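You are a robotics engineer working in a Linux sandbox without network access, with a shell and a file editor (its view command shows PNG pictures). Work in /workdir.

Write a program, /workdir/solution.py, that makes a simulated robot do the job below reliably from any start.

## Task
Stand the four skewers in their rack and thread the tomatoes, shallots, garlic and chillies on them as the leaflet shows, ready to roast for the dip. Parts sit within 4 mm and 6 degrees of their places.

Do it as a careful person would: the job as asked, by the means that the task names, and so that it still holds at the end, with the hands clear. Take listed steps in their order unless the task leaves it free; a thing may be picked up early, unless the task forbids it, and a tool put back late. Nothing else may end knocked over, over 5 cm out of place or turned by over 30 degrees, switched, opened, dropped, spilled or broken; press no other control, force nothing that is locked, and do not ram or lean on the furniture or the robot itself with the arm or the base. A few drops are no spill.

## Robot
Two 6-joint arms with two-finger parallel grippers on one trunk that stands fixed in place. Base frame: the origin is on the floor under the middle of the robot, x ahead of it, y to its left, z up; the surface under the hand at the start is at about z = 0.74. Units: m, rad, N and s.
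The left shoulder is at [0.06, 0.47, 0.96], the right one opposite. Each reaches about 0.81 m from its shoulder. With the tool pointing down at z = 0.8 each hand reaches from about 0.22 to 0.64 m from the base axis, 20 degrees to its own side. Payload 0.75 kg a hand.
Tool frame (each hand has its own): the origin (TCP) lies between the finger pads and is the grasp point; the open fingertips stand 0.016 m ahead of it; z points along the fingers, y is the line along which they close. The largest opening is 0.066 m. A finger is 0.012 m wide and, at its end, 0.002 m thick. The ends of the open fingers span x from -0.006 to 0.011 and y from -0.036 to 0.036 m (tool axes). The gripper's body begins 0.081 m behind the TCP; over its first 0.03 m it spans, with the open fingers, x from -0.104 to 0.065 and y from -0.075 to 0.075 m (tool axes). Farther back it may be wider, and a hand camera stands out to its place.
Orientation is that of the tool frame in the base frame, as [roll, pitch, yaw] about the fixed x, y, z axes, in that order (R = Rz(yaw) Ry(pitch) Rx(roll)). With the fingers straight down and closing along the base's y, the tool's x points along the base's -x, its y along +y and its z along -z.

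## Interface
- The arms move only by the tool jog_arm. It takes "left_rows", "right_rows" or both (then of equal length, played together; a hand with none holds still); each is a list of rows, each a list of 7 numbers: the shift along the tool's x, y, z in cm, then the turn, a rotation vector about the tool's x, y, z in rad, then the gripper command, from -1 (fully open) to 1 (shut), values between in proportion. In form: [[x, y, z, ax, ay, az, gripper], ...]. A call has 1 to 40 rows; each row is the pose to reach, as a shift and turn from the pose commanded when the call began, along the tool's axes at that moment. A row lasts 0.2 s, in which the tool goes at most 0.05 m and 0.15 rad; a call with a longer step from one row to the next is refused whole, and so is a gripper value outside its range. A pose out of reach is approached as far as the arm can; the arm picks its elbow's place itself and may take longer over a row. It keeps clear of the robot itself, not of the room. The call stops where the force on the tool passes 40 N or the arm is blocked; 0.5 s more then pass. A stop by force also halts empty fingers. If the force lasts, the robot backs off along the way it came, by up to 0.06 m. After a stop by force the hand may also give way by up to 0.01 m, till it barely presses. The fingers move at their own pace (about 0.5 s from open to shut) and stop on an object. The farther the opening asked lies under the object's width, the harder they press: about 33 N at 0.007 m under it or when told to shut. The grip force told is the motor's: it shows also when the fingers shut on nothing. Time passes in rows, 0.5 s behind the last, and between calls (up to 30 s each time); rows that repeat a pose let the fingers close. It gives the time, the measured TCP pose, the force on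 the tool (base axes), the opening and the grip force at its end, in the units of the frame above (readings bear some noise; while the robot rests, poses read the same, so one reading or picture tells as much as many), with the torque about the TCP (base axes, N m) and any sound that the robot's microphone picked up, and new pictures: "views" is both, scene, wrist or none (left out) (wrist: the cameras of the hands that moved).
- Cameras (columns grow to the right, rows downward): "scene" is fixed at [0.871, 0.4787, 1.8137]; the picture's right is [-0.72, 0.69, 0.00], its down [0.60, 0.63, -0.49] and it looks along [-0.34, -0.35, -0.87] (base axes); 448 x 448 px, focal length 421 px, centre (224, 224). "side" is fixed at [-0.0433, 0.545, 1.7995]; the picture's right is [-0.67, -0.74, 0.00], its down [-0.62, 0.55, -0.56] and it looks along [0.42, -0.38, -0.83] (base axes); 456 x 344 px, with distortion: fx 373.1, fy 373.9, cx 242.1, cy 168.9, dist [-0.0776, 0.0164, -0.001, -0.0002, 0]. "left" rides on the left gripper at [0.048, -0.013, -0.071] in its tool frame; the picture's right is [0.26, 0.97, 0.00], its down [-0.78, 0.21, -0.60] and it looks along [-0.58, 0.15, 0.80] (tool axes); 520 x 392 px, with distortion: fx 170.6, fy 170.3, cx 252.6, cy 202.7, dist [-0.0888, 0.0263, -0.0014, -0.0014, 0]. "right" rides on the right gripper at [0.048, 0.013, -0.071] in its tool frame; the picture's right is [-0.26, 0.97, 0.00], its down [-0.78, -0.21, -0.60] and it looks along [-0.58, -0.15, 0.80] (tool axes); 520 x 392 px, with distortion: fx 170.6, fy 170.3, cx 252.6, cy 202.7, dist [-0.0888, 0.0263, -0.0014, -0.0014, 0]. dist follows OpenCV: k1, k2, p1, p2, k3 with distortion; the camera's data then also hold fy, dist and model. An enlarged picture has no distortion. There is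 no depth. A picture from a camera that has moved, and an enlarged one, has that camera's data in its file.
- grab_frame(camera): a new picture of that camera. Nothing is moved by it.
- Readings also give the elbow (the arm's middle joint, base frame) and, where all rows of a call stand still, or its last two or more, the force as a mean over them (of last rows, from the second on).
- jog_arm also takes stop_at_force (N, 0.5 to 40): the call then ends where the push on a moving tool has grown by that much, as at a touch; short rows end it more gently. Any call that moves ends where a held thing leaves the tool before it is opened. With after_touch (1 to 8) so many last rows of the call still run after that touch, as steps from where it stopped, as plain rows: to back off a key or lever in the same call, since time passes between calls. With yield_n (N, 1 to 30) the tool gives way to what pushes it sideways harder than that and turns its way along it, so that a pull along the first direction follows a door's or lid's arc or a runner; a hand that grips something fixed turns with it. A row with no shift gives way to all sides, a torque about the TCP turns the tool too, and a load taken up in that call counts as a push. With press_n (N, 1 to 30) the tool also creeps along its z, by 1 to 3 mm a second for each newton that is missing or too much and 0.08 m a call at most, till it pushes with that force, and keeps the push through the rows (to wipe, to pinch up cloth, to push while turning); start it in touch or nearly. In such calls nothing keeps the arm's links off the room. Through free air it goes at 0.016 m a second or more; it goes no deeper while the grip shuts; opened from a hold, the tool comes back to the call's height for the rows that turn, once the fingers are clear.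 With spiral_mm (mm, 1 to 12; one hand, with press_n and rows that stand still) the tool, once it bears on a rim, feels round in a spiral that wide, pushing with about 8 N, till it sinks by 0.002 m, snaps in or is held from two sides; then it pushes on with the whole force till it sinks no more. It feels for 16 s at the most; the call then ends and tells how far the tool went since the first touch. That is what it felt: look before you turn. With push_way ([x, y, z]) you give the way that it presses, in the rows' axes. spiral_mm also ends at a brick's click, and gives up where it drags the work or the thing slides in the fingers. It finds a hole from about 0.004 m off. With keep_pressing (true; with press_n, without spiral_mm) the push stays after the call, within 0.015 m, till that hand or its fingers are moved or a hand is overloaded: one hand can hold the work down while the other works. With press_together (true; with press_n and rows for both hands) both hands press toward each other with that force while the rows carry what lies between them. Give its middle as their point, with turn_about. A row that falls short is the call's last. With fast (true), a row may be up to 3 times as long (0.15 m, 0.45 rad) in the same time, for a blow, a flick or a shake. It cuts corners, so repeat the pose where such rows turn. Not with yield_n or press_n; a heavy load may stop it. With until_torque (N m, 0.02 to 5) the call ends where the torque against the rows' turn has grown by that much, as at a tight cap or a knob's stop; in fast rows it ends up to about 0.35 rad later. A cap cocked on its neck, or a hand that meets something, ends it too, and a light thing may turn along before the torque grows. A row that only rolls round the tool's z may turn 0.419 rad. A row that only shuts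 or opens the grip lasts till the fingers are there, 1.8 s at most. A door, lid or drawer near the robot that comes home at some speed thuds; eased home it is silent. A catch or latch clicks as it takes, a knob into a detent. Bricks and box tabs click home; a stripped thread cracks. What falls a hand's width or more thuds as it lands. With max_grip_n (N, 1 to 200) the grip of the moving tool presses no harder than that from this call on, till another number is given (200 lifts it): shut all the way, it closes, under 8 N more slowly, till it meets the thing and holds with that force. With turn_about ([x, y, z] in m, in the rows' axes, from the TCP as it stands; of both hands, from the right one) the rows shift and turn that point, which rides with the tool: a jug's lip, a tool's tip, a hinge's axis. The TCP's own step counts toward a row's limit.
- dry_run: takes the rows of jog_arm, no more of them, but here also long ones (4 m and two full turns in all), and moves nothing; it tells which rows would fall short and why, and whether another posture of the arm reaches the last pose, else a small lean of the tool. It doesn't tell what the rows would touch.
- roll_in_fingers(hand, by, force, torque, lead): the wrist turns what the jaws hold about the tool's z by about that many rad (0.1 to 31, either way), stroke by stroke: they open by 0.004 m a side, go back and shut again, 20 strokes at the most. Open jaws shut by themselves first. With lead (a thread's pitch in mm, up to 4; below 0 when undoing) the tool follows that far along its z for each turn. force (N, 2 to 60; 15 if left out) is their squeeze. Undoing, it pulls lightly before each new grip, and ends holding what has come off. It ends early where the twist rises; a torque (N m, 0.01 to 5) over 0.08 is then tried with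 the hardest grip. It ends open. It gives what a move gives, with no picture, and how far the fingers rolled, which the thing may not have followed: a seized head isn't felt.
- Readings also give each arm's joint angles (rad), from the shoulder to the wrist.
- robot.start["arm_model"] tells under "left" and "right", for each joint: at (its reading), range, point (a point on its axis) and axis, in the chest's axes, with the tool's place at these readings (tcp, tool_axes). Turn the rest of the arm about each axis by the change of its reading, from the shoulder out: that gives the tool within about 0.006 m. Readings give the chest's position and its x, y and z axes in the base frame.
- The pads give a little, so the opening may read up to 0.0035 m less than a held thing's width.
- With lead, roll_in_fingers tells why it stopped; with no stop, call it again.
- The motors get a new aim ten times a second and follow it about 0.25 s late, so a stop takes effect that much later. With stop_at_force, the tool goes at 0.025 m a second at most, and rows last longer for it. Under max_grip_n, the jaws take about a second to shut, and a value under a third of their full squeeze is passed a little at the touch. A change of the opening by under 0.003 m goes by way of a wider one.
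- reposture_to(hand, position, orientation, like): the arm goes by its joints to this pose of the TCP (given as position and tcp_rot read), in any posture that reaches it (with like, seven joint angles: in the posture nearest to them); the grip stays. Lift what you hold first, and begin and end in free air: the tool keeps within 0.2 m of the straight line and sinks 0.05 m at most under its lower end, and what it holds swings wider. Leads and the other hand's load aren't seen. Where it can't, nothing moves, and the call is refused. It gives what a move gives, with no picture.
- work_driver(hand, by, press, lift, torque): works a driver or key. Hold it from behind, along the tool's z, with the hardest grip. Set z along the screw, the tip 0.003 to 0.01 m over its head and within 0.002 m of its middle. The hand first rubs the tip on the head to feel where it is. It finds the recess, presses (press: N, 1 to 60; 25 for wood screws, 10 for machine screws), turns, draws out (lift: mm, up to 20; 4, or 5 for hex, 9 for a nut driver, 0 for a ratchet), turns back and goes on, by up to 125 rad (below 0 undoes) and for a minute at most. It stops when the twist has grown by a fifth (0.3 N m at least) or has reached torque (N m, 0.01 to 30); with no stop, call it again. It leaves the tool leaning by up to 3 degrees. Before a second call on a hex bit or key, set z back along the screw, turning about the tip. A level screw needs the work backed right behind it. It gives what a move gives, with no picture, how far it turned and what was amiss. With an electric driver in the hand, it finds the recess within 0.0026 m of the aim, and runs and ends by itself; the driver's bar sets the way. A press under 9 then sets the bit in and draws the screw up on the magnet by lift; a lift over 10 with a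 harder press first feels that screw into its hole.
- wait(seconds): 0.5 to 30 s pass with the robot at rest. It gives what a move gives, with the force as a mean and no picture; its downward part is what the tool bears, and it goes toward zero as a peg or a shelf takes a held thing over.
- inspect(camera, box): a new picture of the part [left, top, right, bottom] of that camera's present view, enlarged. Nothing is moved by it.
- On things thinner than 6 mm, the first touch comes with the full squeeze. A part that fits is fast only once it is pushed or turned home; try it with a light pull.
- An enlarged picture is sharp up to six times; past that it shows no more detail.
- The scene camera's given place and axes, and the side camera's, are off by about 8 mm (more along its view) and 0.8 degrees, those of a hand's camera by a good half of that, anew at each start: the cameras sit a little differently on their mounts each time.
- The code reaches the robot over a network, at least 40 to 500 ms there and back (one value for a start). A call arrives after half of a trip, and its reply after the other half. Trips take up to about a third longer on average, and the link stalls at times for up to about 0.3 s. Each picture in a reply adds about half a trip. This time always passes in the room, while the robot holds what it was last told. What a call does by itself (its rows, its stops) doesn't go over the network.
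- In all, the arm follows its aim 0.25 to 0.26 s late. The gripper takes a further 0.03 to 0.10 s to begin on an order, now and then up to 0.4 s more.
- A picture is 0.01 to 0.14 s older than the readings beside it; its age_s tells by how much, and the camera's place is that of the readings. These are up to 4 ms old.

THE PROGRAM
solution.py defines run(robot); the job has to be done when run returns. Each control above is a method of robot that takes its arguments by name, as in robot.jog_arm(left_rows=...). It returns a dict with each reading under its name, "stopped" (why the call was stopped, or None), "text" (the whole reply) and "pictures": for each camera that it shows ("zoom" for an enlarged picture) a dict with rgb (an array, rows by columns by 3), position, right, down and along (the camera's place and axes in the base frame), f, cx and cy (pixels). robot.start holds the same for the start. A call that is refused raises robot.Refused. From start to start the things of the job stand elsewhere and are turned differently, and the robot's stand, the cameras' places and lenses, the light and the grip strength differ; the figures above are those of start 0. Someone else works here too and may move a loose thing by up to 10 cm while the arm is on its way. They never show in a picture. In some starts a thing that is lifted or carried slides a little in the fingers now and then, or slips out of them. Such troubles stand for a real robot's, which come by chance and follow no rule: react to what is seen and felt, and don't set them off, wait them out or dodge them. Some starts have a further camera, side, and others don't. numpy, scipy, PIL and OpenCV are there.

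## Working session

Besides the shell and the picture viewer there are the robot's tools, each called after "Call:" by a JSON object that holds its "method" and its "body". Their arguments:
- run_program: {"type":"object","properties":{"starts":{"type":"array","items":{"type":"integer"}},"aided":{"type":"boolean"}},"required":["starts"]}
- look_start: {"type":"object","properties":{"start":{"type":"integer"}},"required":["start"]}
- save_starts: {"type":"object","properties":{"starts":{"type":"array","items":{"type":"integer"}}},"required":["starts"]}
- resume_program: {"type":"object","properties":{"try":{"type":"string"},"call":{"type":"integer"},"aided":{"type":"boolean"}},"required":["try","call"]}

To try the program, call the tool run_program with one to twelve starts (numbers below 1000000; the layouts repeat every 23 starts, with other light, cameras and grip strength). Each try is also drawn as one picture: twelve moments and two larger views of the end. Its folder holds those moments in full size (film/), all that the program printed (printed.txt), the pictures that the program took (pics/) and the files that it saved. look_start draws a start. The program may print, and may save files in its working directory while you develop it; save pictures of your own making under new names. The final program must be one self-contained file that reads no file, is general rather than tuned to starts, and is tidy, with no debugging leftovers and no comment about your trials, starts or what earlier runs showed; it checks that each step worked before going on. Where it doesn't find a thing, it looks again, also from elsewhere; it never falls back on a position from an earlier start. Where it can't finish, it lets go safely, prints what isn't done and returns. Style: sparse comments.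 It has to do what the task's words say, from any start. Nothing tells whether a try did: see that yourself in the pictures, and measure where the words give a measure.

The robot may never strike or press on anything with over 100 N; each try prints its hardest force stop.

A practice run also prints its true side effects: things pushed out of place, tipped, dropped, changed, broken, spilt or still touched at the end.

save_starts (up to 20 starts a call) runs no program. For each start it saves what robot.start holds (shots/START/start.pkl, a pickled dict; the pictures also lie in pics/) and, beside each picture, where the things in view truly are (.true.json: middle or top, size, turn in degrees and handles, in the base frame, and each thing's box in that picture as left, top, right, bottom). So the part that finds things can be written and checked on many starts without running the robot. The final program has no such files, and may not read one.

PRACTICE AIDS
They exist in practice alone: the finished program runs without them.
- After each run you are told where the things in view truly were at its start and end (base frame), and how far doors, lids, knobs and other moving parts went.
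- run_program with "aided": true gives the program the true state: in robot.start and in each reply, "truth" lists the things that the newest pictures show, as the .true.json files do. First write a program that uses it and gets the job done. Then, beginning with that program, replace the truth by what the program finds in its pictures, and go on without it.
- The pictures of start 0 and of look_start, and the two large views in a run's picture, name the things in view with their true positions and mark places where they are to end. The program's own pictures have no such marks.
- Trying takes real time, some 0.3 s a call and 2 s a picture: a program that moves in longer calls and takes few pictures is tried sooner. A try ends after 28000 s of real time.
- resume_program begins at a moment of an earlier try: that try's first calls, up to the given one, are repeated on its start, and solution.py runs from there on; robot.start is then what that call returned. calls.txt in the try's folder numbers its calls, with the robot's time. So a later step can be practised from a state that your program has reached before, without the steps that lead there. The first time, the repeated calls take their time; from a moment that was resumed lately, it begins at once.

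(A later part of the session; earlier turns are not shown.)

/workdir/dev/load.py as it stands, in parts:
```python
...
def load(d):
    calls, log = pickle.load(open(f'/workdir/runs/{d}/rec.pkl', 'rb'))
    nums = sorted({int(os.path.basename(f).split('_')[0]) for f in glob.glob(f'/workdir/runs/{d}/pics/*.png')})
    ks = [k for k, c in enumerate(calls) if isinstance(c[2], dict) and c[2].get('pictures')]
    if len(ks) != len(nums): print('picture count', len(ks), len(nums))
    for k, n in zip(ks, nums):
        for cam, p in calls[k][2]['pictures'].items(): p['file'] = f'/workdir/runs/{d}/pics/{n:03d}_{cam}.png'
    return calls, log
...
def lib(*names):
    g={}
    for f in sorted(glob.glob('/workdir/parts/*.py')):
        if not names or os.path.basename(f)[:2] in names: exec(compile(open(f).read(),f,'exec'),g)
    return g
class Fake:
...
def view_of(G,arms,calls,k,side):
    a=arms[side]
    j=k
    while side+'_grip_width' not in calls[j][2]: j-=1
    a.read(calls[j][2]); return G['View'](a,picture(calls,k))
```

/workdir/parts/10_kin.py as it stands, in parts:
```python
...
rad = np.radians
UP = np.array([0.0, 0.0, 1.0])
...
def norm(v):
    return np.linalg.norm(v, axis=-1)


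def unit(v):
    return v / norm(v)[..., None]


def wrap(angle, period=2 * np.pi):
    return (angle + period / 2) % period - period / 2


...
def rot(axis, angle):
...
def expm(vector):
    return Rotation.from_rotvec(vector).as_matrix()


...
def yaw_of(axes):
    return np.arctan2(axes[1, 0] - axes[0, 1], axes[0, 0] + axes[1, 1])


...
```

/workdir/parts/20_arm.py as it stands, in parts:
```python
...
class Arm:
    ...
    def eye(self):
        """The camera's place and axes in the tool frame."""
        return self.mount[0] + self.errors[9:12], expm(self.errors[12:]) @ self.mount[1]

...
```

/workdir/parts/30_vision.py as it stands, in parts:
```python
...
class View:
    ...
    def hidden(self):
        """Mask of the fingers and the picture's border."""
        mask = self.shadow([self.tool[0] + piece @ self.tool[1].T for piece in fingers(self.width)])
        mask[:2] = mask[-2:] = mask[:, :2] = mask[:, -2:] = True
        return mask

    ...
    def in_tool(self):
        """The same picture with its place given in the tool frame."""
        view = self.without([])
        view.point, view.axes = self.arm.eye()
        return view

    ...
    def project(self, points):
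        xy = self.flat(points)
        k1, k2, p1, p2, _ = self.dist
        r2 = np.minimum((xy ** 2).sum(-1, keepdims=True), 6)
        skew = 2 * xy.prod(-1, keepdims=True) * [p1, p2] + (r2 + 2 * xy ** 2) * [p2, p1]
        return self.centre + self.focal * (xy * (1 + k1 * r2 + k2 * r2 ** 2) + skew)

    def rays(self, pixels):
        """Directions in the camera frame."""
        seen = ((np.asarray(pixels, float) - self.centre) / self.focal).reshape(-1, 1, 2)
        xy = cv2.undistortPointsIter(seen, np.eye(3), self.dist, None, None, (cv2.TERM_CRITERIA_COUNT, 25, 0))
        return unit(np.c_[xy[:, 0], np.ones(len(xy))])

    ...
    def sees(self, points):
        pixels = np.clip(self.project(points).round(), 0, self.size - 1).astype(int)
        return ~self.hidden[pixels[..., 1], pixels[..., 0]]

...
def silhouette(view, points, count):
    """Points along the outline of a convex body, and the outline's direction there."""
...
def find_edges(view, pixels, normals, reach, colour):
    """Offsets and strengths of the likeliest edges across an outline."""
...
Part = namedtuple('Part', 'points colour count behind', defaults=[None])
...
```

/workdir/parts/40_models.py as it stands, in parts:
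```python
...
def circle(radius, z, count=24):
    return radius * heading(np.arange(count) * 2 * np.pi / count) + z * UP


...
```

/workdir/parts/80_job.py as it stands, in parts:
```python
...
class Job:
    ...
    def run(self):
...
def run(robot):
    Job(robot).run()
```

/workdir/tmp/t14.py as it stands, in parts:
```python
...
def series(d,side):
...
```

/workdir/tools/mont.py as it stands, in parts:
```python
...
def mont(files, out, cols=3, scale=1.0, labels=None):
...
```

View /workdir/tmp/a.png

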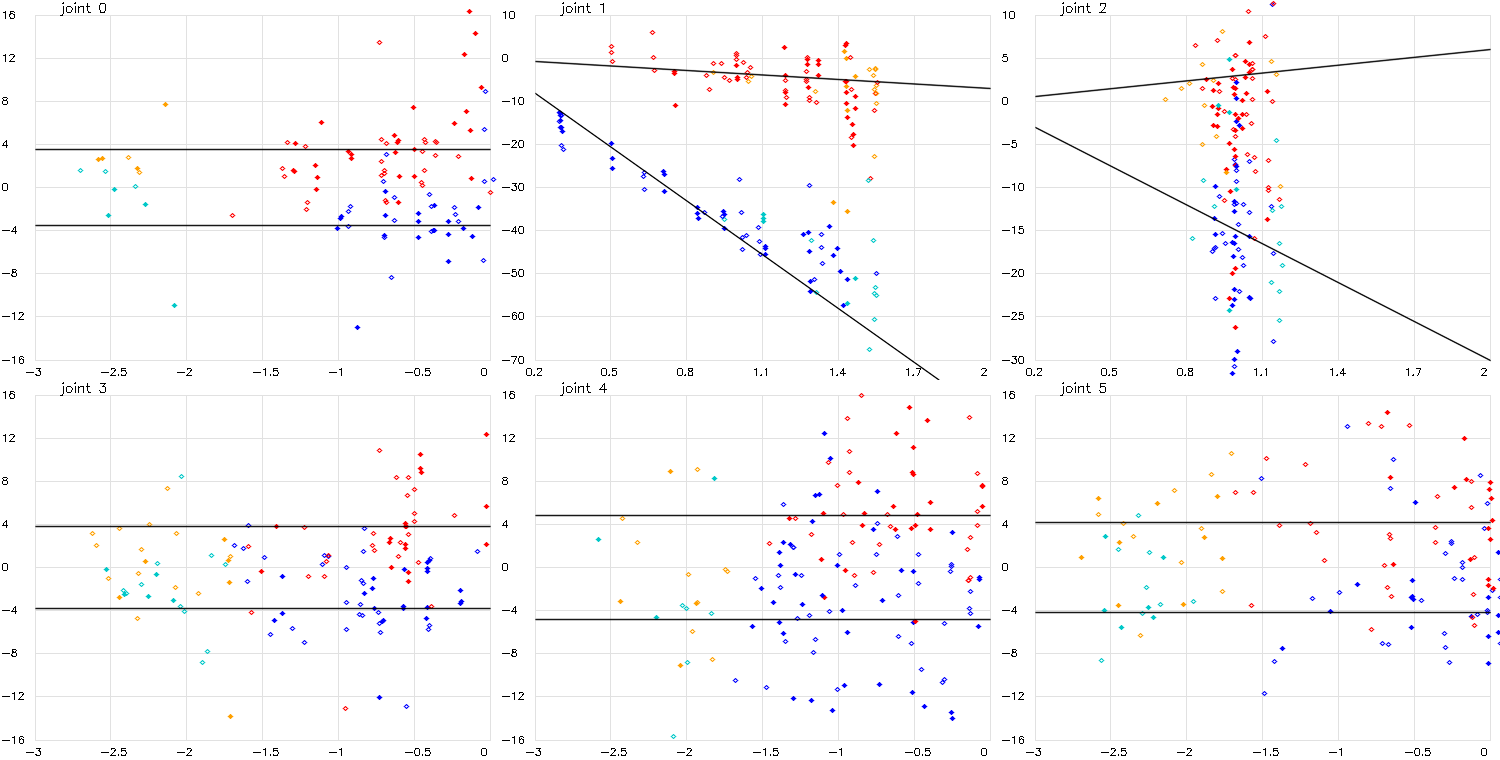

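```bash
cd /workdir && cat > dev/frames.py <<'E'
"""Rebuilds the views of a recorded run with the current parts; draws traced fits: frames.py RUN k1 k2 ..."""
import sys; sys.path.insert(0,'/workdir/dev'); sys.path.insert(0,'/workdir/tools')
from load import *; from mont import mont
G=lib(); G['note']=lambda *a:None; G['trace']=lambda *a:None; G['LOG']=[]
class Run:
    def __init__(s,d):
        s.d=d; s.calls,s.log=load(d); rb=Fake(s.calls)
        s.arms={k:G['Arm'](rb,k) for k in ('left','right')}
        cal=[l for l in s.log if l[0]=='cal'][0]; s.cal=cal
        for a,e in zip(s.arms.values(),cal[1]): a.errors=e
        for side,a in s.arms.items():
            ks=[k for k,c in enumerate(s.calls) if c[0]=='grab_frame' and c[1]['camera']==side][:12]
            a.white=G['grey_point']([s.view(k) for k in ks])
        s.traces=[(l[1],l[0],G['Fit'](*l[2]),G['Pose'](*l[3])) for l in s.log if l[0]!='cal' and len(l)==4]
    def view(s,k): return view_of(G,s.arms,s.calls,k,s.calls[k][1]['camera'])
    def frame(s,t):
        v=s.view(t[0]); return v.in_tool() if t[1].startswith('load') else v
def kind_of(tag):
    return {k.name:k for k in (*G['KINDS'],G['SKEWER'])}.get(tag.split()[-1])
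def parts_of(tag):
    return kind_of(tag).parts if kind_of(tag) else [G['RACK_PLATE']]+G['RACK_RINGS']
def draw(view,parts,poses,gamma=0.7,mask=True):
    im=((view.rgb[...,::-1]/255.)**gamma*255).astype(np.uint8).copy()
    if mask: cv2.drawContours(im,cv2.findContours(view.hidden.astype(np.uint8),cv2.RETR_LIST,cv2.CHAIN_APPROX_NONE)[0],-1,(255,128,0),1)
    for pose,c in zip(poses[::-1],((0,255,0),(0,255,255))):
        for part in parts:
            for u in view.project(G['silhouette'](view,pose[0]+part.points@pose[1].T,part.count)[0]):
                if np.abs(u).max()<2000: cv2.circle(im,tuple((u*8).round().astype(int)),8,c,-1,cv2.LINE_AA,3)
    return im
def show(run,ks,out='/workdir/tmp/a.png',cols=3,scale=1.0):
    ims=[];names=[]
    for k in ks:
        ts=[t for t in run.traces if t[0]==k]
        if ts:
            t=ts[-1]; ims.append(draw(run.frame(t),parts_of(t[1]),[t[2]])); names.append('%d %s %.2f'%(k,t[1],t[2].score))
        else: ims.append(draw(run.view(k),[],[])); names.append(str(k))
    mont(ims,out,cols,scale,names)
if __name__=='__main__': show(Run(sys.argv[1]),[int(a) for a in sys.argv[2:]])
E
time python dev/frames.py 013_start0 171 218 234 311 283 324 377 445 532
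```

```text
real	0m0.781s
user	0m0.890s
sys	0m0.064s
```

View /workdir/tmp/a.png

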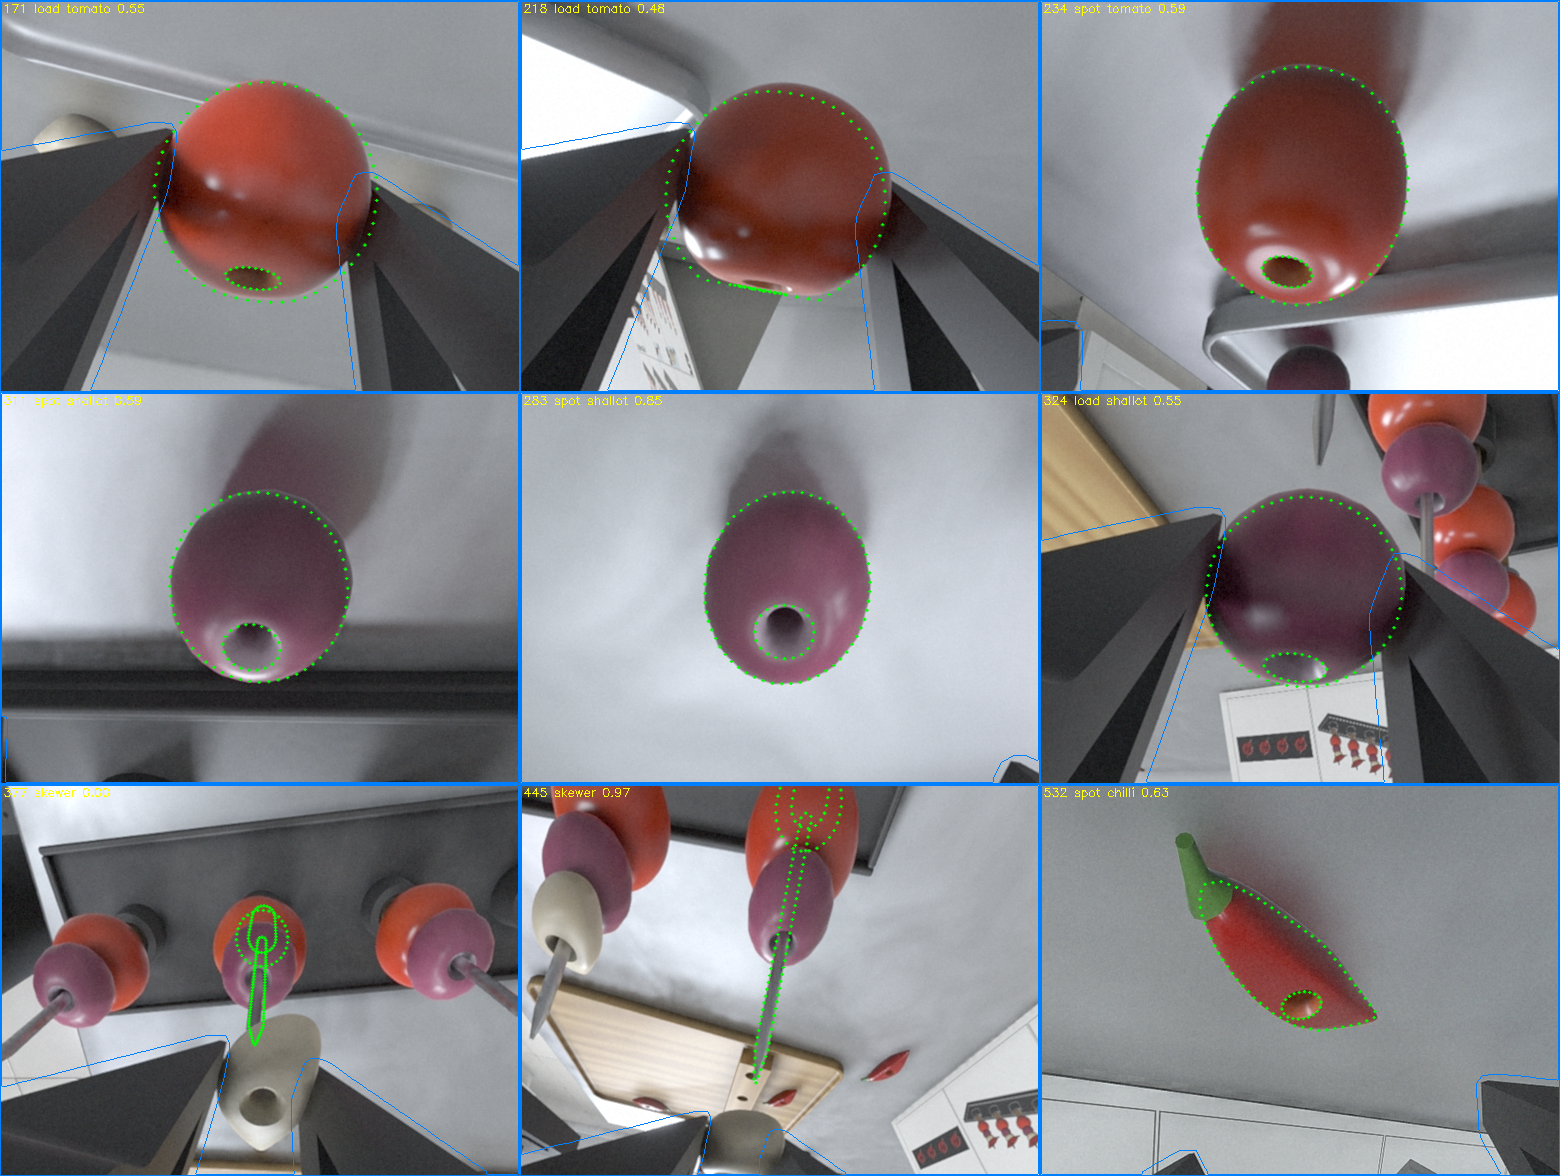

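```bash
cd /workdir && python dev/frames.py 013_start0 447 449 455 564 566 571 423 425 539 && python tmp/t14.py 013_start0 left >/dev/null; python - <<'E'
import sys; sys.path.insert(0,'/workdir/tmp')
from t14 import *
for o in series('013_start0','left'):
    if o['k'] in (380,402,424,446,448,450,451,563,565,567):
        print(o['k'],o['by'][2],len(o['rows']),o['force'],o['moment'],(G['forward'](o['q'])[0]-G['forward'](o['before'])[0])*1000)
E
```

```text
reposture 1 0.8
380 move 6 [1.6, -2.1, 3.7] [0.2, 0.2, -0.01] [ -0.4   0.1 -22.6]
402 move 6 [0.7, -1.7, 4.2] [0.27, 0.07, -0.01] [ -0.7   0.3 -20.4]
424 move 6 [2.0, -1.9, 3.6] [0.2, 0.18, -0.05] [  1.2  -0.7 -19.3]
446 settle 2 [9.6, -4.5, 1.9] [0.12, 0.19, -0.19] [ 1.2 -3.  -4. ]
448 move 6 [0.7, -0.4, 7.8] [-0.02, 0.2, -0.18] [  1.7  -3.  -10.7]
450 move 7 [2.1, -1.9, 3.5] [-0.01, 0.21, -0.2] [ -3.2   3.4 -48.1]
451 move 2 [-0.6, 0.1, 3.2] [0.08, 0.17, -0.13] [-0.2  0.3 -4.1]
563 settle 2 [-11.7, 9.3, -0.5] [0.21, 0.16, -0.12] [ 1.7 -4.8 -5.8]
565 move 5 [18.2, -11.9, 5.5] [0.23, 0.18, -0.07] [ 0.2 -1.9 -5.8]
567 move 5 [-6.2, 3.2, 1.3] [0.01, -0.11, 0.06] [ -0.5   3.2 -34.5]
```

View /workdir/tmp/a.png

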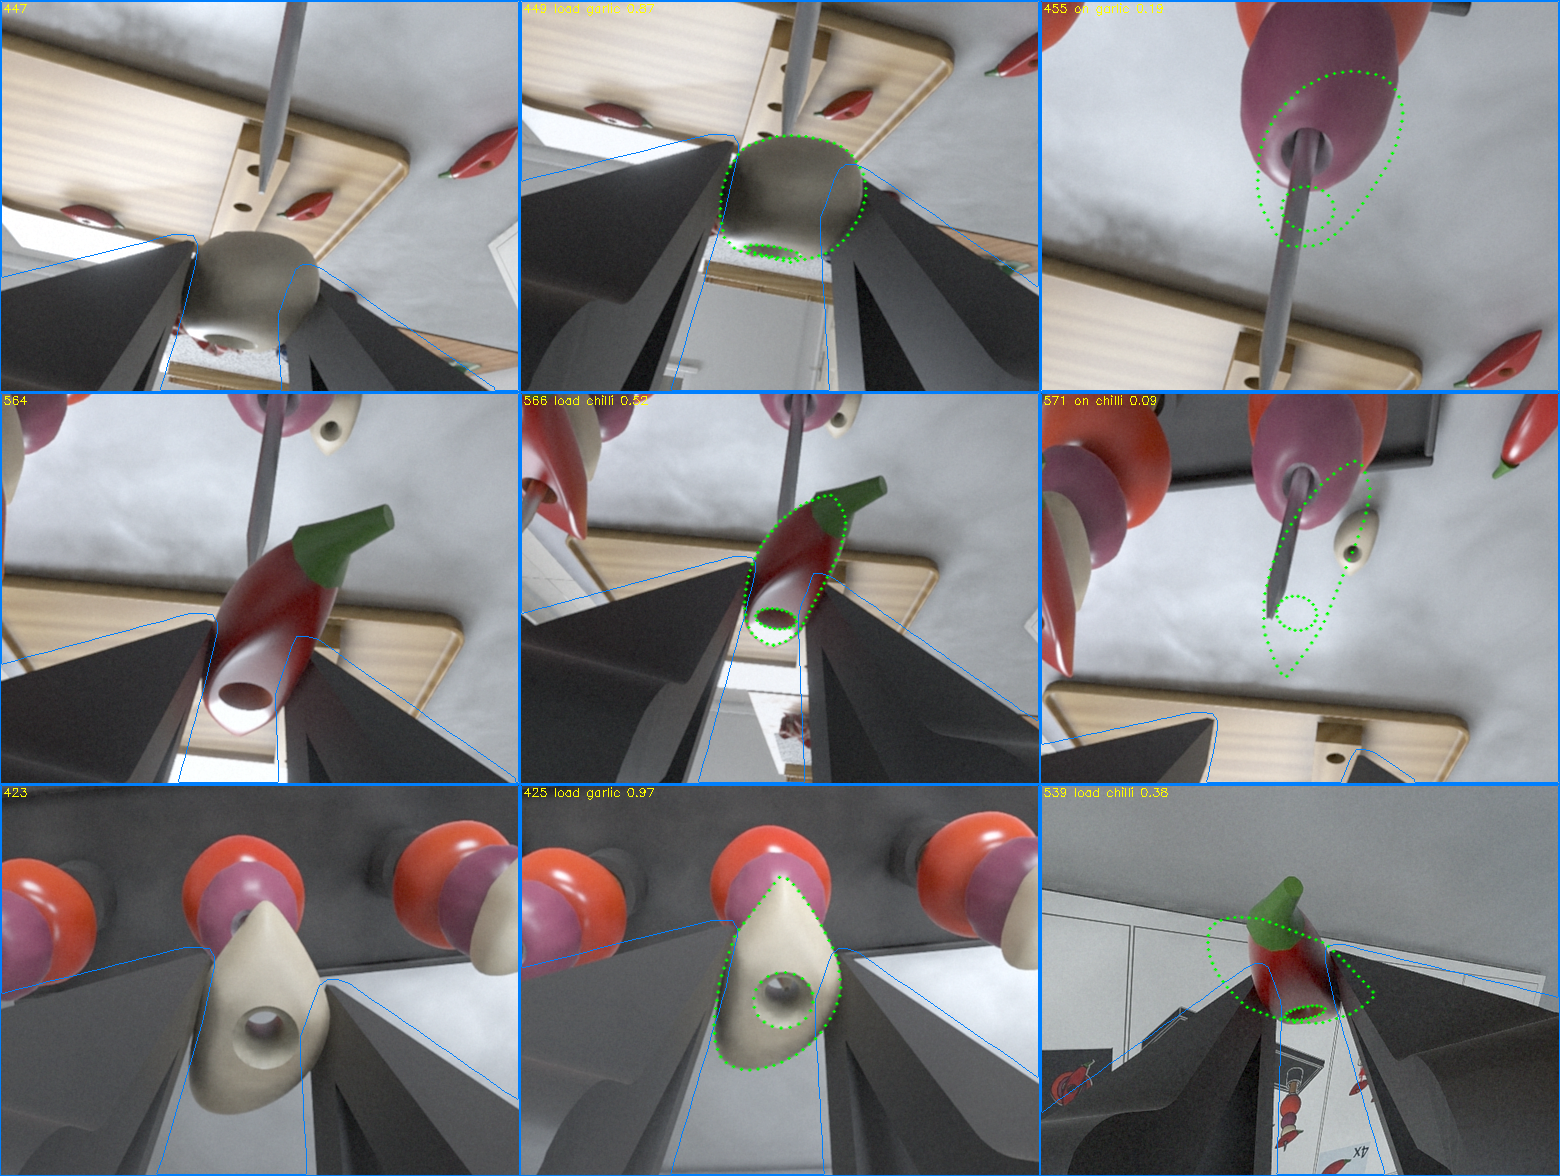

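```bash
cd /workdir && python - <<'E'
import sys; sys.path.insert(0,'/workdir/tmp')
from t14 import *
for d in ('013_start0','013_start14'):
 for side in ('left','right'):
  for o in series(d,side):
    if o['by'][2:4]==['move','thread'] or o['by'][2:4]==['move','stand_skewer'] :
        print(d[4:],side[0],o['k'],np.degrees(o['q']),'d',(G['forward'](o['q'])[0]-G['forward'](o['before'])[0])*1000,'F',o['force'])
E
```

```text
reposture 1 0.8
start0 l 180 [ -67.8   44.5   52.8   20.1  102.8 -134.5] d [ -0.4  -1.2 -26.6] F [0.8, -2.7, 3.6]
start0 l 203 [-33.4  48.2  47.2 -26.4  74.8  73.9] d [ -2.3   0.8 -27.4] F [-15.5, 9.5, -1.6]
start0 l 224 [-42.   20.6  99.7 -48.4  40.1  83.8] d [  0.   -0.7 -26.9] F [1.4, -1.1, 3.2]
start0 l 251 [-35.2  29.   90.1 -55.5  44.6  93.9] d [ -1.9   0.6 -32.4] F [1.5, -0.3, 3.2]
start0 l 274 [-53.7  37.1  62.2   2.2  81.7  72.4] d [ -0.6   1.3 -23.3] F [2.8, -1.0, 3.8]
start0 l 299 [-44.1  46.1  46.1  -7.8  86.5  82.7] d [  0.1   0.4 -23.7] F [7.7, -7.1, 2.4]
start0 l 333 [-66.2  16.  101.2  22.9  41.3 -42.7] d [ -0.8  -0.6 -25.7] F [0.7, -1.3, 3.3]
start0 l 358 [-36.9  39.4  62.3 -16.2  57.9  46.4] d [ -0.9   1.2 -30.7] F [2.3, -0.8, 4.6]
start0 l 380 [-53.7  37.1  62.1   2.3  81.4  53. ] d [ -0.4   0.1 -22.6] F [1.6, -2.1, 3.7]
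start0 l 402 [-60.3  29.8  74.8   1.   76.3  46. ] d [ -0.7   0.3 -20.4] F [0.7, -1.7, 4.2]
start0 l 424 [ -43.2   40.5   56.8   -8.6   76.9 -115.5] d [  1.2  -0.7 -19.3] F [2.0, -1.9, 3.6]
start0 l 448 [-30.1  40.9  64.4 -44.6  59.8  83.9] d [  1.7  -3.  -10.7] F [0.7, -0.4, 7.8]
start0 l 565 [-33.7  51.6  37.1 -25.9  81.8  75.8] d [ 0.2 -1.9 -5.8] F [18.2, -11.9, 5.5]
reposture 2 1.7
start0 r 90 [ 54.5  56.6  49.9 -27.5  35.7  40.5] d [  0.8  -0.5 -18.7] F [2.1, 2.6, 2.6]
start0 r 115 [ 60.2  54.8  48.5 -24.   54.2  49.1] d [ -0.4  -0.5 -20.1] F [3.4, 4.9, 3.8]
start0 r 135 [ 64.3  49.   56.2 -18.7  58.9  50.8] d [  0.   -0.2 -19.2] F [0.6, 3.9, 3.6]
start0 r 155 [ 70.6  47.7  58.4 -18.7  68.3  75.6] d [  0.1  -1.3 -19.9] F [1.2, 3.4, 4.0]
start0 r 471 [ 57.   45.9  47.9   6.6  68.3 -18.8] d [  0.4  -0.9 -24.6] F [3.2, 4.9, 3.8]
start0 r 496 [ 50.9  53.   35.   12.   67.4 -26.3] d [ -0.6  -0.6 -14.9] F [12.5, 16.4, 0.6]
start0 r 522 [ 63.8  42.1  53.3   2.9  74.9 -14.9] d [ -0.6  -0.9 -17.2] F [2.2, 6.8, 4.2]
reposture 1 0.9
start14 l 195 [-43.7  24.3  89.3 -10.2  41.   28.2] d [ -1.9   0.1 -31.9] F [1.7, -1.1, 3.8]
start14 l 219 [-67.   39.2  68.4  42.3  49.2 -64.1] d [  0.3  -0.6 -28.3] F [0.8, -2.7, 4.4]
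start14 l 242 [-61.6  29.6  85.4  45.3  40.3 -65.1] d [ -0.4  -0.4 -29.3] F [1.7, -1.8, 2.6]
start14 l 269 [-72.9  49.1  54.   48.7  52.4 -71.2] d [ -0.1   0.8 -29. ] F [1.0, -4.8, 3.2]
start14 l 292 [ -46.2   42.1   53.8    2.4   85.8 -164.3] d [ -0.1   0.2 -25.9] F [1.1, -1.5, 3.6]
start14 l 320 [-52.7  41.8  54.6   1.8  73.3   8.8] d [  0.2   0.3 -24. ] F [2.5, -2.9, 3.7]
reposture 2 2.0
start14 r 105 [55.2 55.5 44.6 -2.1 55.3  6.4] d [  0.2   0.3 -18.3] F [4.1, 7.2, 4.2]
start14 r 126 [ 55.8  43.   68.2 -11.8  51.1  33. ] d [ -0.   -0.1 -18.8] F [-0.2, -0.1, 3.0]
start14 r 151 [ 53.2  30.4  90.2 -12.3  41.5  32.7] d [ -0.9  -0.7 -16.8] F [0.7, 2.4, 6.2]
start14 r 173 [ 54.3  25.3  98.9 -22.3  49.1  69.9] d [  0.8   0.6 -16.1] F [0.8, 1.0, 4.3]
start14 r 345 [ 51.7  10.7 113.  -25.5  28.8  41. ] d [  1.2  -1.6 -24.4] F [2.4, 1.7, 4.5]
```

```bash
cd /workdir && python - <<'E'
import sys; sys.path.insert(0,'/workdir/dev')
from load import *
calls,log=load('013_start0')
print(calls[445][2]['truth'][:2])
last=None
for k,(n,kw,r) in enumerate(calls):
    if isinstance(r,dict) and r.get('truth') and k>90:
        row=[]
        for t in r['truth']:
            p=t.get('middle') or t.get('top')
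            if abs(p[0]-0.515)<0.02 and abs(p[1]-0.07)<0.02 and p[2]>0.79: row.append((t['name'][:6],np.round(np.array(p)*1000,1).tolist()))
        row=sorted(row)
        if row and row!=last: print(k,kw['_by'][1],row); last=row
E
```

```text
[{'name': 'skewer rack', 'centre': [0.41, 0.06, 0.756], 'size': [0.29, 0.09, 0.032], 'yaw': 5.0, 'tilt': 0, 'foot_top_z': [0.74, 0.772]}, {'name': 'skewer', 'centre': [0.305, 0.05, 0.829], 'size': [0.024, 0.024, 0.162], 'yaw': -97.0, 'tilt': 0, 'foot_top_z': [0.748, 0.91]}]Traceback (most recent call last):
  File "<stdin>", line 11, in <module>
TypeError: 'NoneType' object is not subscriptable
```

```bash
cd /workdir && cat > tmp/t16.py <<'E'
import sys; sys.path.insert(0,'/workdir/dev')
from load import *
calls,log=load(sys.argv[1]); x,y=float(sys.argv[2]),float(sys.argv[3])
last={}
for k,(n,kw,r) in enumerate(calls):
    if isinstance(r,dict) and r.get('truth') and k>60:
        for t in r['truth']:
            p=t['centre']
            if abs(p[0]-x)<0.02 and abs(p[1]-y)<0.02 and p[2]>0.79:
                row=(p,t['yaw'],t['tilt'])
                if last.get(t['name'])!=row: print(k,kw['_by'][1],t['name'],row); last[t['name']]=row
E
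python tmp/t16.py 013_start0 0.515 0.07; echo; python tmp/t16.py 013_start0 0.445 0.063 | head -30
```

```text
84 follow skewer ([0.512, 0.069, 0.873], -93.0, 1)
87 follow skewer ([0.511, 0.066, 0.858], -93.0, 1)
88 follow skewer ([0.512, 0.068, 0.86], -92.0, 2)
90 follow skewer ([0.513, 0.068, 0.841], -93.0, 2)
91 follow skewer ([0.512, 0.068, 0.833], -93.0, 2)
92 follow skewer ([0.513, 0.069, 0.829], -92.0, 1)
93 rest skewer ([0.513, 0.07, 0.829], -92.0, 1)
94 set_opening skewer ([0.515, 0.07, 0.829], -91.0, 0)
196 follow small tomato ([0.513, 0.071, 0.939], 131.0, 1)
200 follow small tomato ([0.515, 0.069, 0.93], 132.0, 1)
201 follow small tomato ([0.514, 0.068, 0.932], 131.0, 1)
203 follow skewer ([0.514, 0.069, 0.829], -91.0, 1)
203 follow small tomato ([0.513, 0.068, 0.904], 131.0, 1)
205 follow skewer ([0.515, 0.069, 0.829], -91.0, 1)
205 follow small tomato ([0.515, 0.069, 0.821], 131.0, 1)
206 follow skewer ([0.515, 0.068, 0.829], -91.0, 1)
206 follow small tomato ([0.514, 0.068, 0.816], 131.0, 1)
207 rest small tomato ([0.515, 0.068, 0.815], 131.0, 0)
208 set_opening skewer ([0.515, 0.07, 0.829], -91.0, 0)
208 set_opening small tomato ([0.514, 0.069, 0.815], 131.0, 0)
352 follow shallot ([0.514, 0.071, 0.938], -106.0, 2)
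353 thread shallot ([0.514, 0.071, 0.939], -106.0, 2)
354 spot_load shallot ([0.514, 0.07, 0.939], -106.0, 2)
356 follow shallot ([0.515, 0.07, 0.935], -106.0, 2)
358 follow shallot ([0.515, 0.071, 0.904], -106.0, 2)
360 follow skewer ([0.514, 0.07, 0.829], -91.0, 0)
360 follow shallot ([0.514, 0.07, 0.847], -106.0, 1)
361 follow skewer ([0.515, 0.069, 0.829], -91.0, 1)
361 follow small tomato ([0.515, 0.068, 0.815], 131.0, 1)
361 follow shallot ([0.516, 0.068, 0.845], -106.0, 1)
362 rest skewer ([0.515, 0.068, 0.829], -91.0, 1)
362 rest small tomato ([0.515, 0.068, 0.816], 131.0, 1)
362 rest shallot ([0.516, 0.068, 0.846], -106.0, 0)
363 set_opening skewer ([0.515, 0.07, 0.829], -91.0, 0)
363 set_opening small tomato ([0.514, 0.069, 0.815], 131.0, 0)
363 set_opening shallot ([0.515, 0.069, 0.845], -106.0, 0)
380 follow shallot ([0.515, 0.07, 0.845], -106.0, 0)
442 follow garlic clove ([0.513, 0.069, 0.932], -104.0, 1)
446 follow garlic clove ([0.514, 0.066, 0.928], -104.0, 2)
448 follow skewer ([0.515, 0.068, 0.829], -91.0, 1)
448 follow small tomato ([0.515, 0.068, 0.815], 132.0, 1)
448 follow shallot ([0.515, 0.068, 0.845], -106.0, 1)
448 follow garlic clove ([0.516, 0.063, 0.918], -102.0, 2)
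449 spot_load shallot ([0.515, 0.068, 0.845], -105.0, 1)
449 spot_load garlic clove ([0.516, 0.063, 0.918], -101.0, 3)
450 follow skewer ([0.514, 0.075, 0.829], -92.0, 5)
450 follow small tomato ([0.514, 0.074, 0.816], 131.0, 5)
450 follow shallot ([0.514, 0.077, 0.846], -107.0, 5)
450 follow garlic clove ([0.514, 0.066, 0.874], -86.0, 61)
451 follow skewer ([0.514, 0.076, 0.829], -93.0, 5)
451 follow small tomato ([0.514, 0.074, 0.816], 130.0, 5)
451 follow shallot ([0.514, 0.077, 0.846], -108.0, 5)
451 follow garlic clove ([0.514, 0.066, 0.87], -86.0, 61)
452 rest skewer ([0.514, 0.076, 0.829], -94.0, 5)
452 rest shallot ([0.514, 0.078, 0.846], -108.0, 5)
453 set_opening skewer ([0.514, 0.069, 0.829], -94.0, 0)
453 set_opening small tomato ([0.514, 0.069, 0.815], 129.0, 0)
453 set_opening shallot ([0.515, 0.069, 0.845], -109.0, 0)
565 follow skewer ([0.515, 0.068, 0.829], -94.0, 1)
565 follow small tomato ([0.515, 0.068, 0.815], 129.0, 1)
565 follow shallot ([0.515, 0.068, 0.845], -109.0, 1)
567 follow skewer ([0.513, 0.075, 0.829], -94.0, 5)
567 follow small tomato ([0.513, 0.074, 0.816], 129.0, 5)
567 follow shallot ([0.513, 0.077, 0.846], -109.0, 5)
568 rest skewer ([0.513, 0.075, 0.829], -95.0, 5)
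569 set_opening skewer ([0.514, 0.074, 0.829], -95.0, 4)
569 set_opening small tomato ([0.514, 0.073, 0.816], 128.0, 4)
569 set_opening shallot ([0.514, 0.076, 0.846], -110.0, 4)

105 follow skewer ([0.443, 0.063, 0.871], -85.0, 4)
108 follow skewer ([0.442, 0.062, 0.858], -85.0, 4)
109 follow skewer ([0.443, 0.063, 0.859], -85.0, 5)
110 follow skewer ([0.442, 0.061, 0.856], -85.0, 4)
111 follow skewer ([0.442, 0.062, 0.859], -85.0, 4)
112 follow skewer ([0.442, 0.062, 0.86], -85.0, 4)
113 follow skewer ([0.442, 0.062, 0.86], -84.0, 4)
115 follow skewer ([0.442, 0.062, 0.84], -86.0, 2)
116 follow skewer ([0.443, 0.063, 0.832], -86.0, 2)
117 follow skewer ([0.443, 0.063, 0.829], -86.0, 1)
119 set_opening skewer ([0.445, 0.063, 0.829], -86.0, 0)
245 follow small tomato ([0.443, 0.063, 0.936], 133.0, 5)
249 follow small tomato ([0.444, 0.062, 0.936], 133.0, 5)
251 follow skewer ([0.444, 0.062, 0.829], -86.0, 1)
251 follow small tomato ([0.442, 0.062, 0.903], 133.0, 5)
253 follow skewer ([0.443, 0.063, 0.829], -86.0, 1)
253 follow small tomato ([0.443, 0.063, 0.817], 133.0, 4)
254 follow skewer ([0.444, 0.063, 0.829], -86.0, 0)
254 follow small tomato ([0.444, 0.063, 0.816], 133.0, 4)
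255 follow skewer ([0.445, 0.063, 0.829], -86.0, 0)
255 follow small tomato ([0.445, 0.062, 0.816], 133.0, 2)
256 rest skewer ([0.445, 0.062, 0.829], -87.0, 1)
256 rest small tomato ([0.445, 0.062, 0.816], 133.0, 3)
257 set_opening skewer ([0.445, 0.063, 0.829], -87.0, 0)
257 set_opening small tomato ([0.445, 0.062, 0.815], 133.0, 0)
292 follow shallot ([0.446, 0.062, 0.935], 75.0, 0)
294 spot_load shallot ([0.446, 0.062, 0.936], 75.0, 1)
296 follow shallot ([0.444, 0.063, 0.925], 75.0, 1)
297 follow shallot ([0.445, 0.061, 0.931], 75.0, 1)
298 thread shallot ([0.445, 0.061, 0.932], 75.0, 1)
```

```bash
cd /workdir
cat > tmp/sh1.py <<'E'
import sys; sys.path.insert(0,'/workdir/dev')
from frames import *
from scipy.optimize import least_squares
import pickle
globals().update({k:G[k] for k in 'norm unit expm logm rot UP yaw_of heading silhouette find_edges Part circle fit wrap rad'.split()})
NAMES={'tomato':'small tomato','shallot':'shallot','garlic':'garlic clove','chilli':'chilli'}
def truth_near(run,k,name,p):
    for j in (k,k-1,k-2):
        ts=[t for t in run.calls[j][2].get('truth',[]) if name in t['name'] and norm(np.array(t['centre'])-p)<0.02]
        if ts: return min(ts,key=lambda t:norm(np.array(t['centre'])-p))
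def planes(view,part,pose,reach=0.002):
    pts,along=silhouette(view,pose[0]+part.points@pose[1].T,part.count*2)
    keep=view.sees(pts); pts,along=pts[keep],along[keep]
    if len(pts)<5: return np.zeros((0,3)),np.zeros(0)
    px=view.project(pts); t=view.project(pts+1e-5*along)-px; n=unit(t[:,::-1]*[1,-1])
    r=int(reach*view.focal[0]/np.mean((pts-view.point)@view.axes[:,2]))+2
    off,st=find_edges(view,px,n,r,part.colour)
    q=px+n*off[:,:1]; a=view.rays(q)@view.axes.T; b=view.rays(q+unit(t))@view.axes.T
    N=unit(np.cross(a,b)); N*=np.sign(((pts-pts.mean(0))*N).sum(-1))[:,None]
    c=pose[0]+part.points.mean(0)@pose[1].T; N*=np.sign(N@(view.point-c))[:,None]
    ok=st[:,0]>0.35
    return N[ok],st[ok,0]
def frames(kind,runs):
    out=[]
    for run in runs:
        for t in run.traces:
            if t[1].endswith(' '+kind.name) and t[2].score>0.4:
                v=run.view(t[0]); pose=t[2][:2]
                if t[1].startswith('load'): pose=G['carry'](v.tool,pose)
                tr=truth_near(run,t[0],NAMES.get(kind.name,kind.name),pose[0])
                out.append(dict(view=v,pose=pose,tag=t[1].split()[0],k=t[0],d=run.d,truth=tr))
    return out
if __name__=='__main__':
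    runs=[Run(d) for d in ('013_start0','013_start3','013_start14')]
    for kind in G['KINDS']:
        F=frames(kind,runs); print(kind.name,len(F),sum(f['truth'] is not None for f in F),{tuple(f['truth']['size']) for f in F if f['truth'] and f['truth']['tilt']==0})
        if kind.name=='shallot':
            print([(f['tag'][0],round(float(np.degrees(wrap(yaw_of(f['pose'][1])-rad(f['truth']['yaw']),np.pi))))) for f in F if f['truth']])
E
python tmp/sh1.py
```

```text
tomato 55 53 {(0.04, 0.04, 0.033)}
shallot 55 55 {(0.031, 0.028, 0.027)}
[('s', 0), ('l', -1), ('l', -1), ('l', -1), ('o', -1), ('s', -1), ('s', 0), ('l', 0), ('l', 0), ('l', 1), ('o', 0), ('s', -4), ('s', -31), ('s', -31), ('s', -12), ('l', -13), ('l', -13), ('l', -13), ('o', -7), ('s', -3), ('s', 1), ('l', 2), ('l', 1), ('l', 1), ('o', 1), ('s', 0), ('l', 1), ('l', 1), ('s', 0), ('s', -1), ('l', -1), ('l', -1), ('l', -37), ('s', 8), ('s', 4), ('l', 4), ('l', 4), ('l', 4), ('o', 1), ('s', -1), ('l', 0), ('l', -1), ('l', -1), ('s', 49), ('s', 4), ('s', 54), ('s', 43), ('s', 49), ('s', 56), ('s', 58), ('s', 46), ('s', -90), ('s', 49), ('s', 51), ('s', 45)]
garlic 19 14 {(0.034, 0.02, 0.017)}
chilli 26 0 set()
```

```bash
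cd /workdir && cat > tmp/sh2.py <<'E'
import sys; sys.path.insert(0,'/workdir/tmp')
from sh1 import *
from scipy.sparse import lil_matrix
runs=[Run(d) for d in ('013_start0','013_start3','013_start14')]
kind={k.name:k for k in G['KINDS']}[sys.argv[1]]
half=kind.half*1000
Z=np.sin(np.linspace(-1,1,11)*1.0)/np.sin(1.0)*half
phi=np.arange(48)*2*np.pi/48
r0=(20*np.sqrt(1-(Z/19.7)**2) if kind.name=='tomato' else 14.7*np.sqrt(1-(Z/15.3)**2))
H=[] if kind.name=='tomato' else [np.cos(phi),np.sin(phi),np.cos(2*phi),np.sin(2*phi),np.cos(3*phi),np.cos(4*phi)]
def body(th):
    r=r0+th[:11]; m=1+sum(h*t/15 for h,t in zip(H,th[13:]))
    if H: m=m+0.05*np.cos(2*phi)
    return np.concatenate([np.c_[rr*m*np.cos(phi),rr*m*np.sin(phi),0*phi+z] for rr,z in zip(r,Z)])/1000
def mouth(th): return circle((4.7+th[11])/1000,(half+th[12])/1000)
F=[f for f in frames(kind,runs) if f['truth']]
for f in F:
    p,a=f['pose']
    if kind.period: a=a@rot(2,rad(f['truth']['yaw'])-yaw_of(a))
    if f['truth']['tilt']<=1 and f['tag']!='load': a=rot(2,yaw_of(a))
    if f['tag']=='spot': p=p*[1,1,0]+f['truth']['centre'][2]*UP
    f['pose']=(p,a)
    f['sig']=np.array({'spot':[.003,.003,.001,.006,.006,.01],'on':[.002,.002,.0015,.015,.015,.01],'load':[.001,.001,.001,.015+.017*f['truth']['tilt'],.015+.017*f['truth']['tilt'],.015]}[f['tag']])
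th=np.zeros(13+len(H)); X=np.zeros((len(F),6))
def pose(f,x): return f['pose'][0]+x[:3]*f['sig'][:3], expm(x[3:]*f['sig'][3:])@f['pose'][1]
for reach in (0.003,0.002,0.001,0.0007):
    parts=[Part(body(th),kind.colour,50),Part(mouth(th),None,10)]
    for f,x in zip(F,X):
        f['N']=[planes(f['view'],part,pose(f,x),reach if j==0 else reach/2)[0] for j,part in enumerate(parts)]
    def res(th,f,x):
        p,a=pose(f,x)
        return np.concatenate([((N@a)@P.T).max(1,initial=-1)+N@(p-f['view'].point) for N,P in zip(f['N'],th)])*1000
    for it in range(6):
        S=(body(th),mouth(th)); Sd=[(body(th+0.02*e),mouth(th+0.02*e)) for e in np.eye(len(th))]
        n=len(th); A=np.zeros((n+6*len(F),)*2); b=np.zeros(len(A)); allr=[]
        for j,(f,x) in enumerate(zip(F,X)):
            r=res(S,f,x); J=np.array([(res(s,f,x)-r)/0.02 for s in Sd]+[(res(S,f,x+0.01*e)-r)/0.01 for e in np.eye(6)]).T
            w=1/(1+(r/(reach*250))**2)**2/0.3**2; idx=np.r_[np.arange(n),n+6*j+np.arange(6)]
            A[np.ix_(idx,idx)]+=(J.T*w)@J; b[idx]-=(J.T*w)@r; allr.append(r); f['r']=r
        pr=np.r_[np.full(n,1/2.0**2),np.ones(6*len(F))]; A+=np.diag(pr); b-=pr*np.r_[th,X.ravel()]
        st=np.linalg.solve(A,b); th+=st[:n]; X+=st[n:].reshape(-1,6)
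    r=np.concatenate(allr); print(reach,np.median(np.abs(r)),(np.abs(r)<0.3).mean())
np.set_printoptions(precision=2,suppress=True)
print('z',Z);print('r',r0+th[:11]);print('mouth',4.7+th[11],half+th[12],'harm',th[13:])
for tag in ('spot','load','on'): print(tag,np.mean([x*f['sig']*1000 for f,x in zip(F,X) if f['tag']==tag],0),np.std([x*f['sig']*1000 for f,x in zip(F,X) if f['tag']==tag],0))
sel=list(range(0,len(F),len(F)//6))[:6]
mont([draw(F[j]['view'],[Part(body(th),None,60),Part(mouth(th),None,20)],[pose(F[j],X[j])]) for j in sel],'/workdir/tmp/a.png',3,1.0,[str(F[j]['k']) for j in sel])
E
python tmp/sh2.py shallot; cp tmp/a.png tmp/b.png; python tmp/sh2.py tomato
```

```text
0.003 0.11400936061384086 0.7527903110900024
0.002 0.09607110018259452 0.7690498588899342
0.001 0.07198715163688786 0.813151364764268
0.0007 0.06123677907086261 0.8659013827289329
z [-13.5  -11.51  -9.06  -6.25  -3.19   0.     3.19   6.25   9.06  11.51  13.5 ]
r [ 5.97  8.81 11.08 12.9  14.1  14.55 14.44 13.65 12.24 10.28  7.78]
mouth 4.783979788174518 14.103127235171428 harm [-0.03  0.04 -0.01 -0.01 -0.    0.03]
spot [-0.06  0.48  0.12 -0.27  0.11  0.  ] [0.23 0.65 0.42 0.56 0.46 0.38]
load [-0.01  0.19 -0.46  5.84 -3.72 -0.1 ] [ 0.29  0.47  0.16 10.01 19.64  0.3 ]
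on [-0.09  0.22 -0.22 -0.17  0.48  0.05] [0.2  0.07 0.12 1.23 4.07 0.25]
0.003 0.1547374354024869 0.6979517759917034
0.002 0.13056920287146667 0.7416644788658441
0.001 0.09523236313077263 0.8072392990519965
0.0007 0.08230146655274773 0.8134556574923547
z [-16.5  -14.07 -11.07  -7.64  -3.9    0.     3.9    7.64  11.07  14.07  16.5 ]
r [10.15 13.57 15.94 18.24 19.29 19.79 19.71 18.79 17.03 14.48 10.91]
mouth 4.728785570175049 16.946366088796307 harm []
spot [ 0.2   0.45  0.2  -1.02 -0.04  0.16] [0.73 1.25 0.5  1.17 0.8  0.42]
load [ 0.01 -0.12 -0.39  2.77  1.23 -0.  ] [0.34 0.25 0.14 9.54 5.96 0.21]
on [-0.15  0.28 -0.24  1.71  2.05 -0.04] [0.1  0.34 0.35 5.24 3.81 0.32]
```

```bash
cd /workdir && python - <<'E'
import cv2,numpy as np
a,b=cv2.imread('tmp/a.png'),cv2.imread('tmp/b.png'); cv2.imwrite('tmp/a.png',cv2.resize(np.r_[a,b],None,fx=0.8,fy=0.8,interpolation=cv2.INTER_AREA))
E
```

```text
(no output)
```

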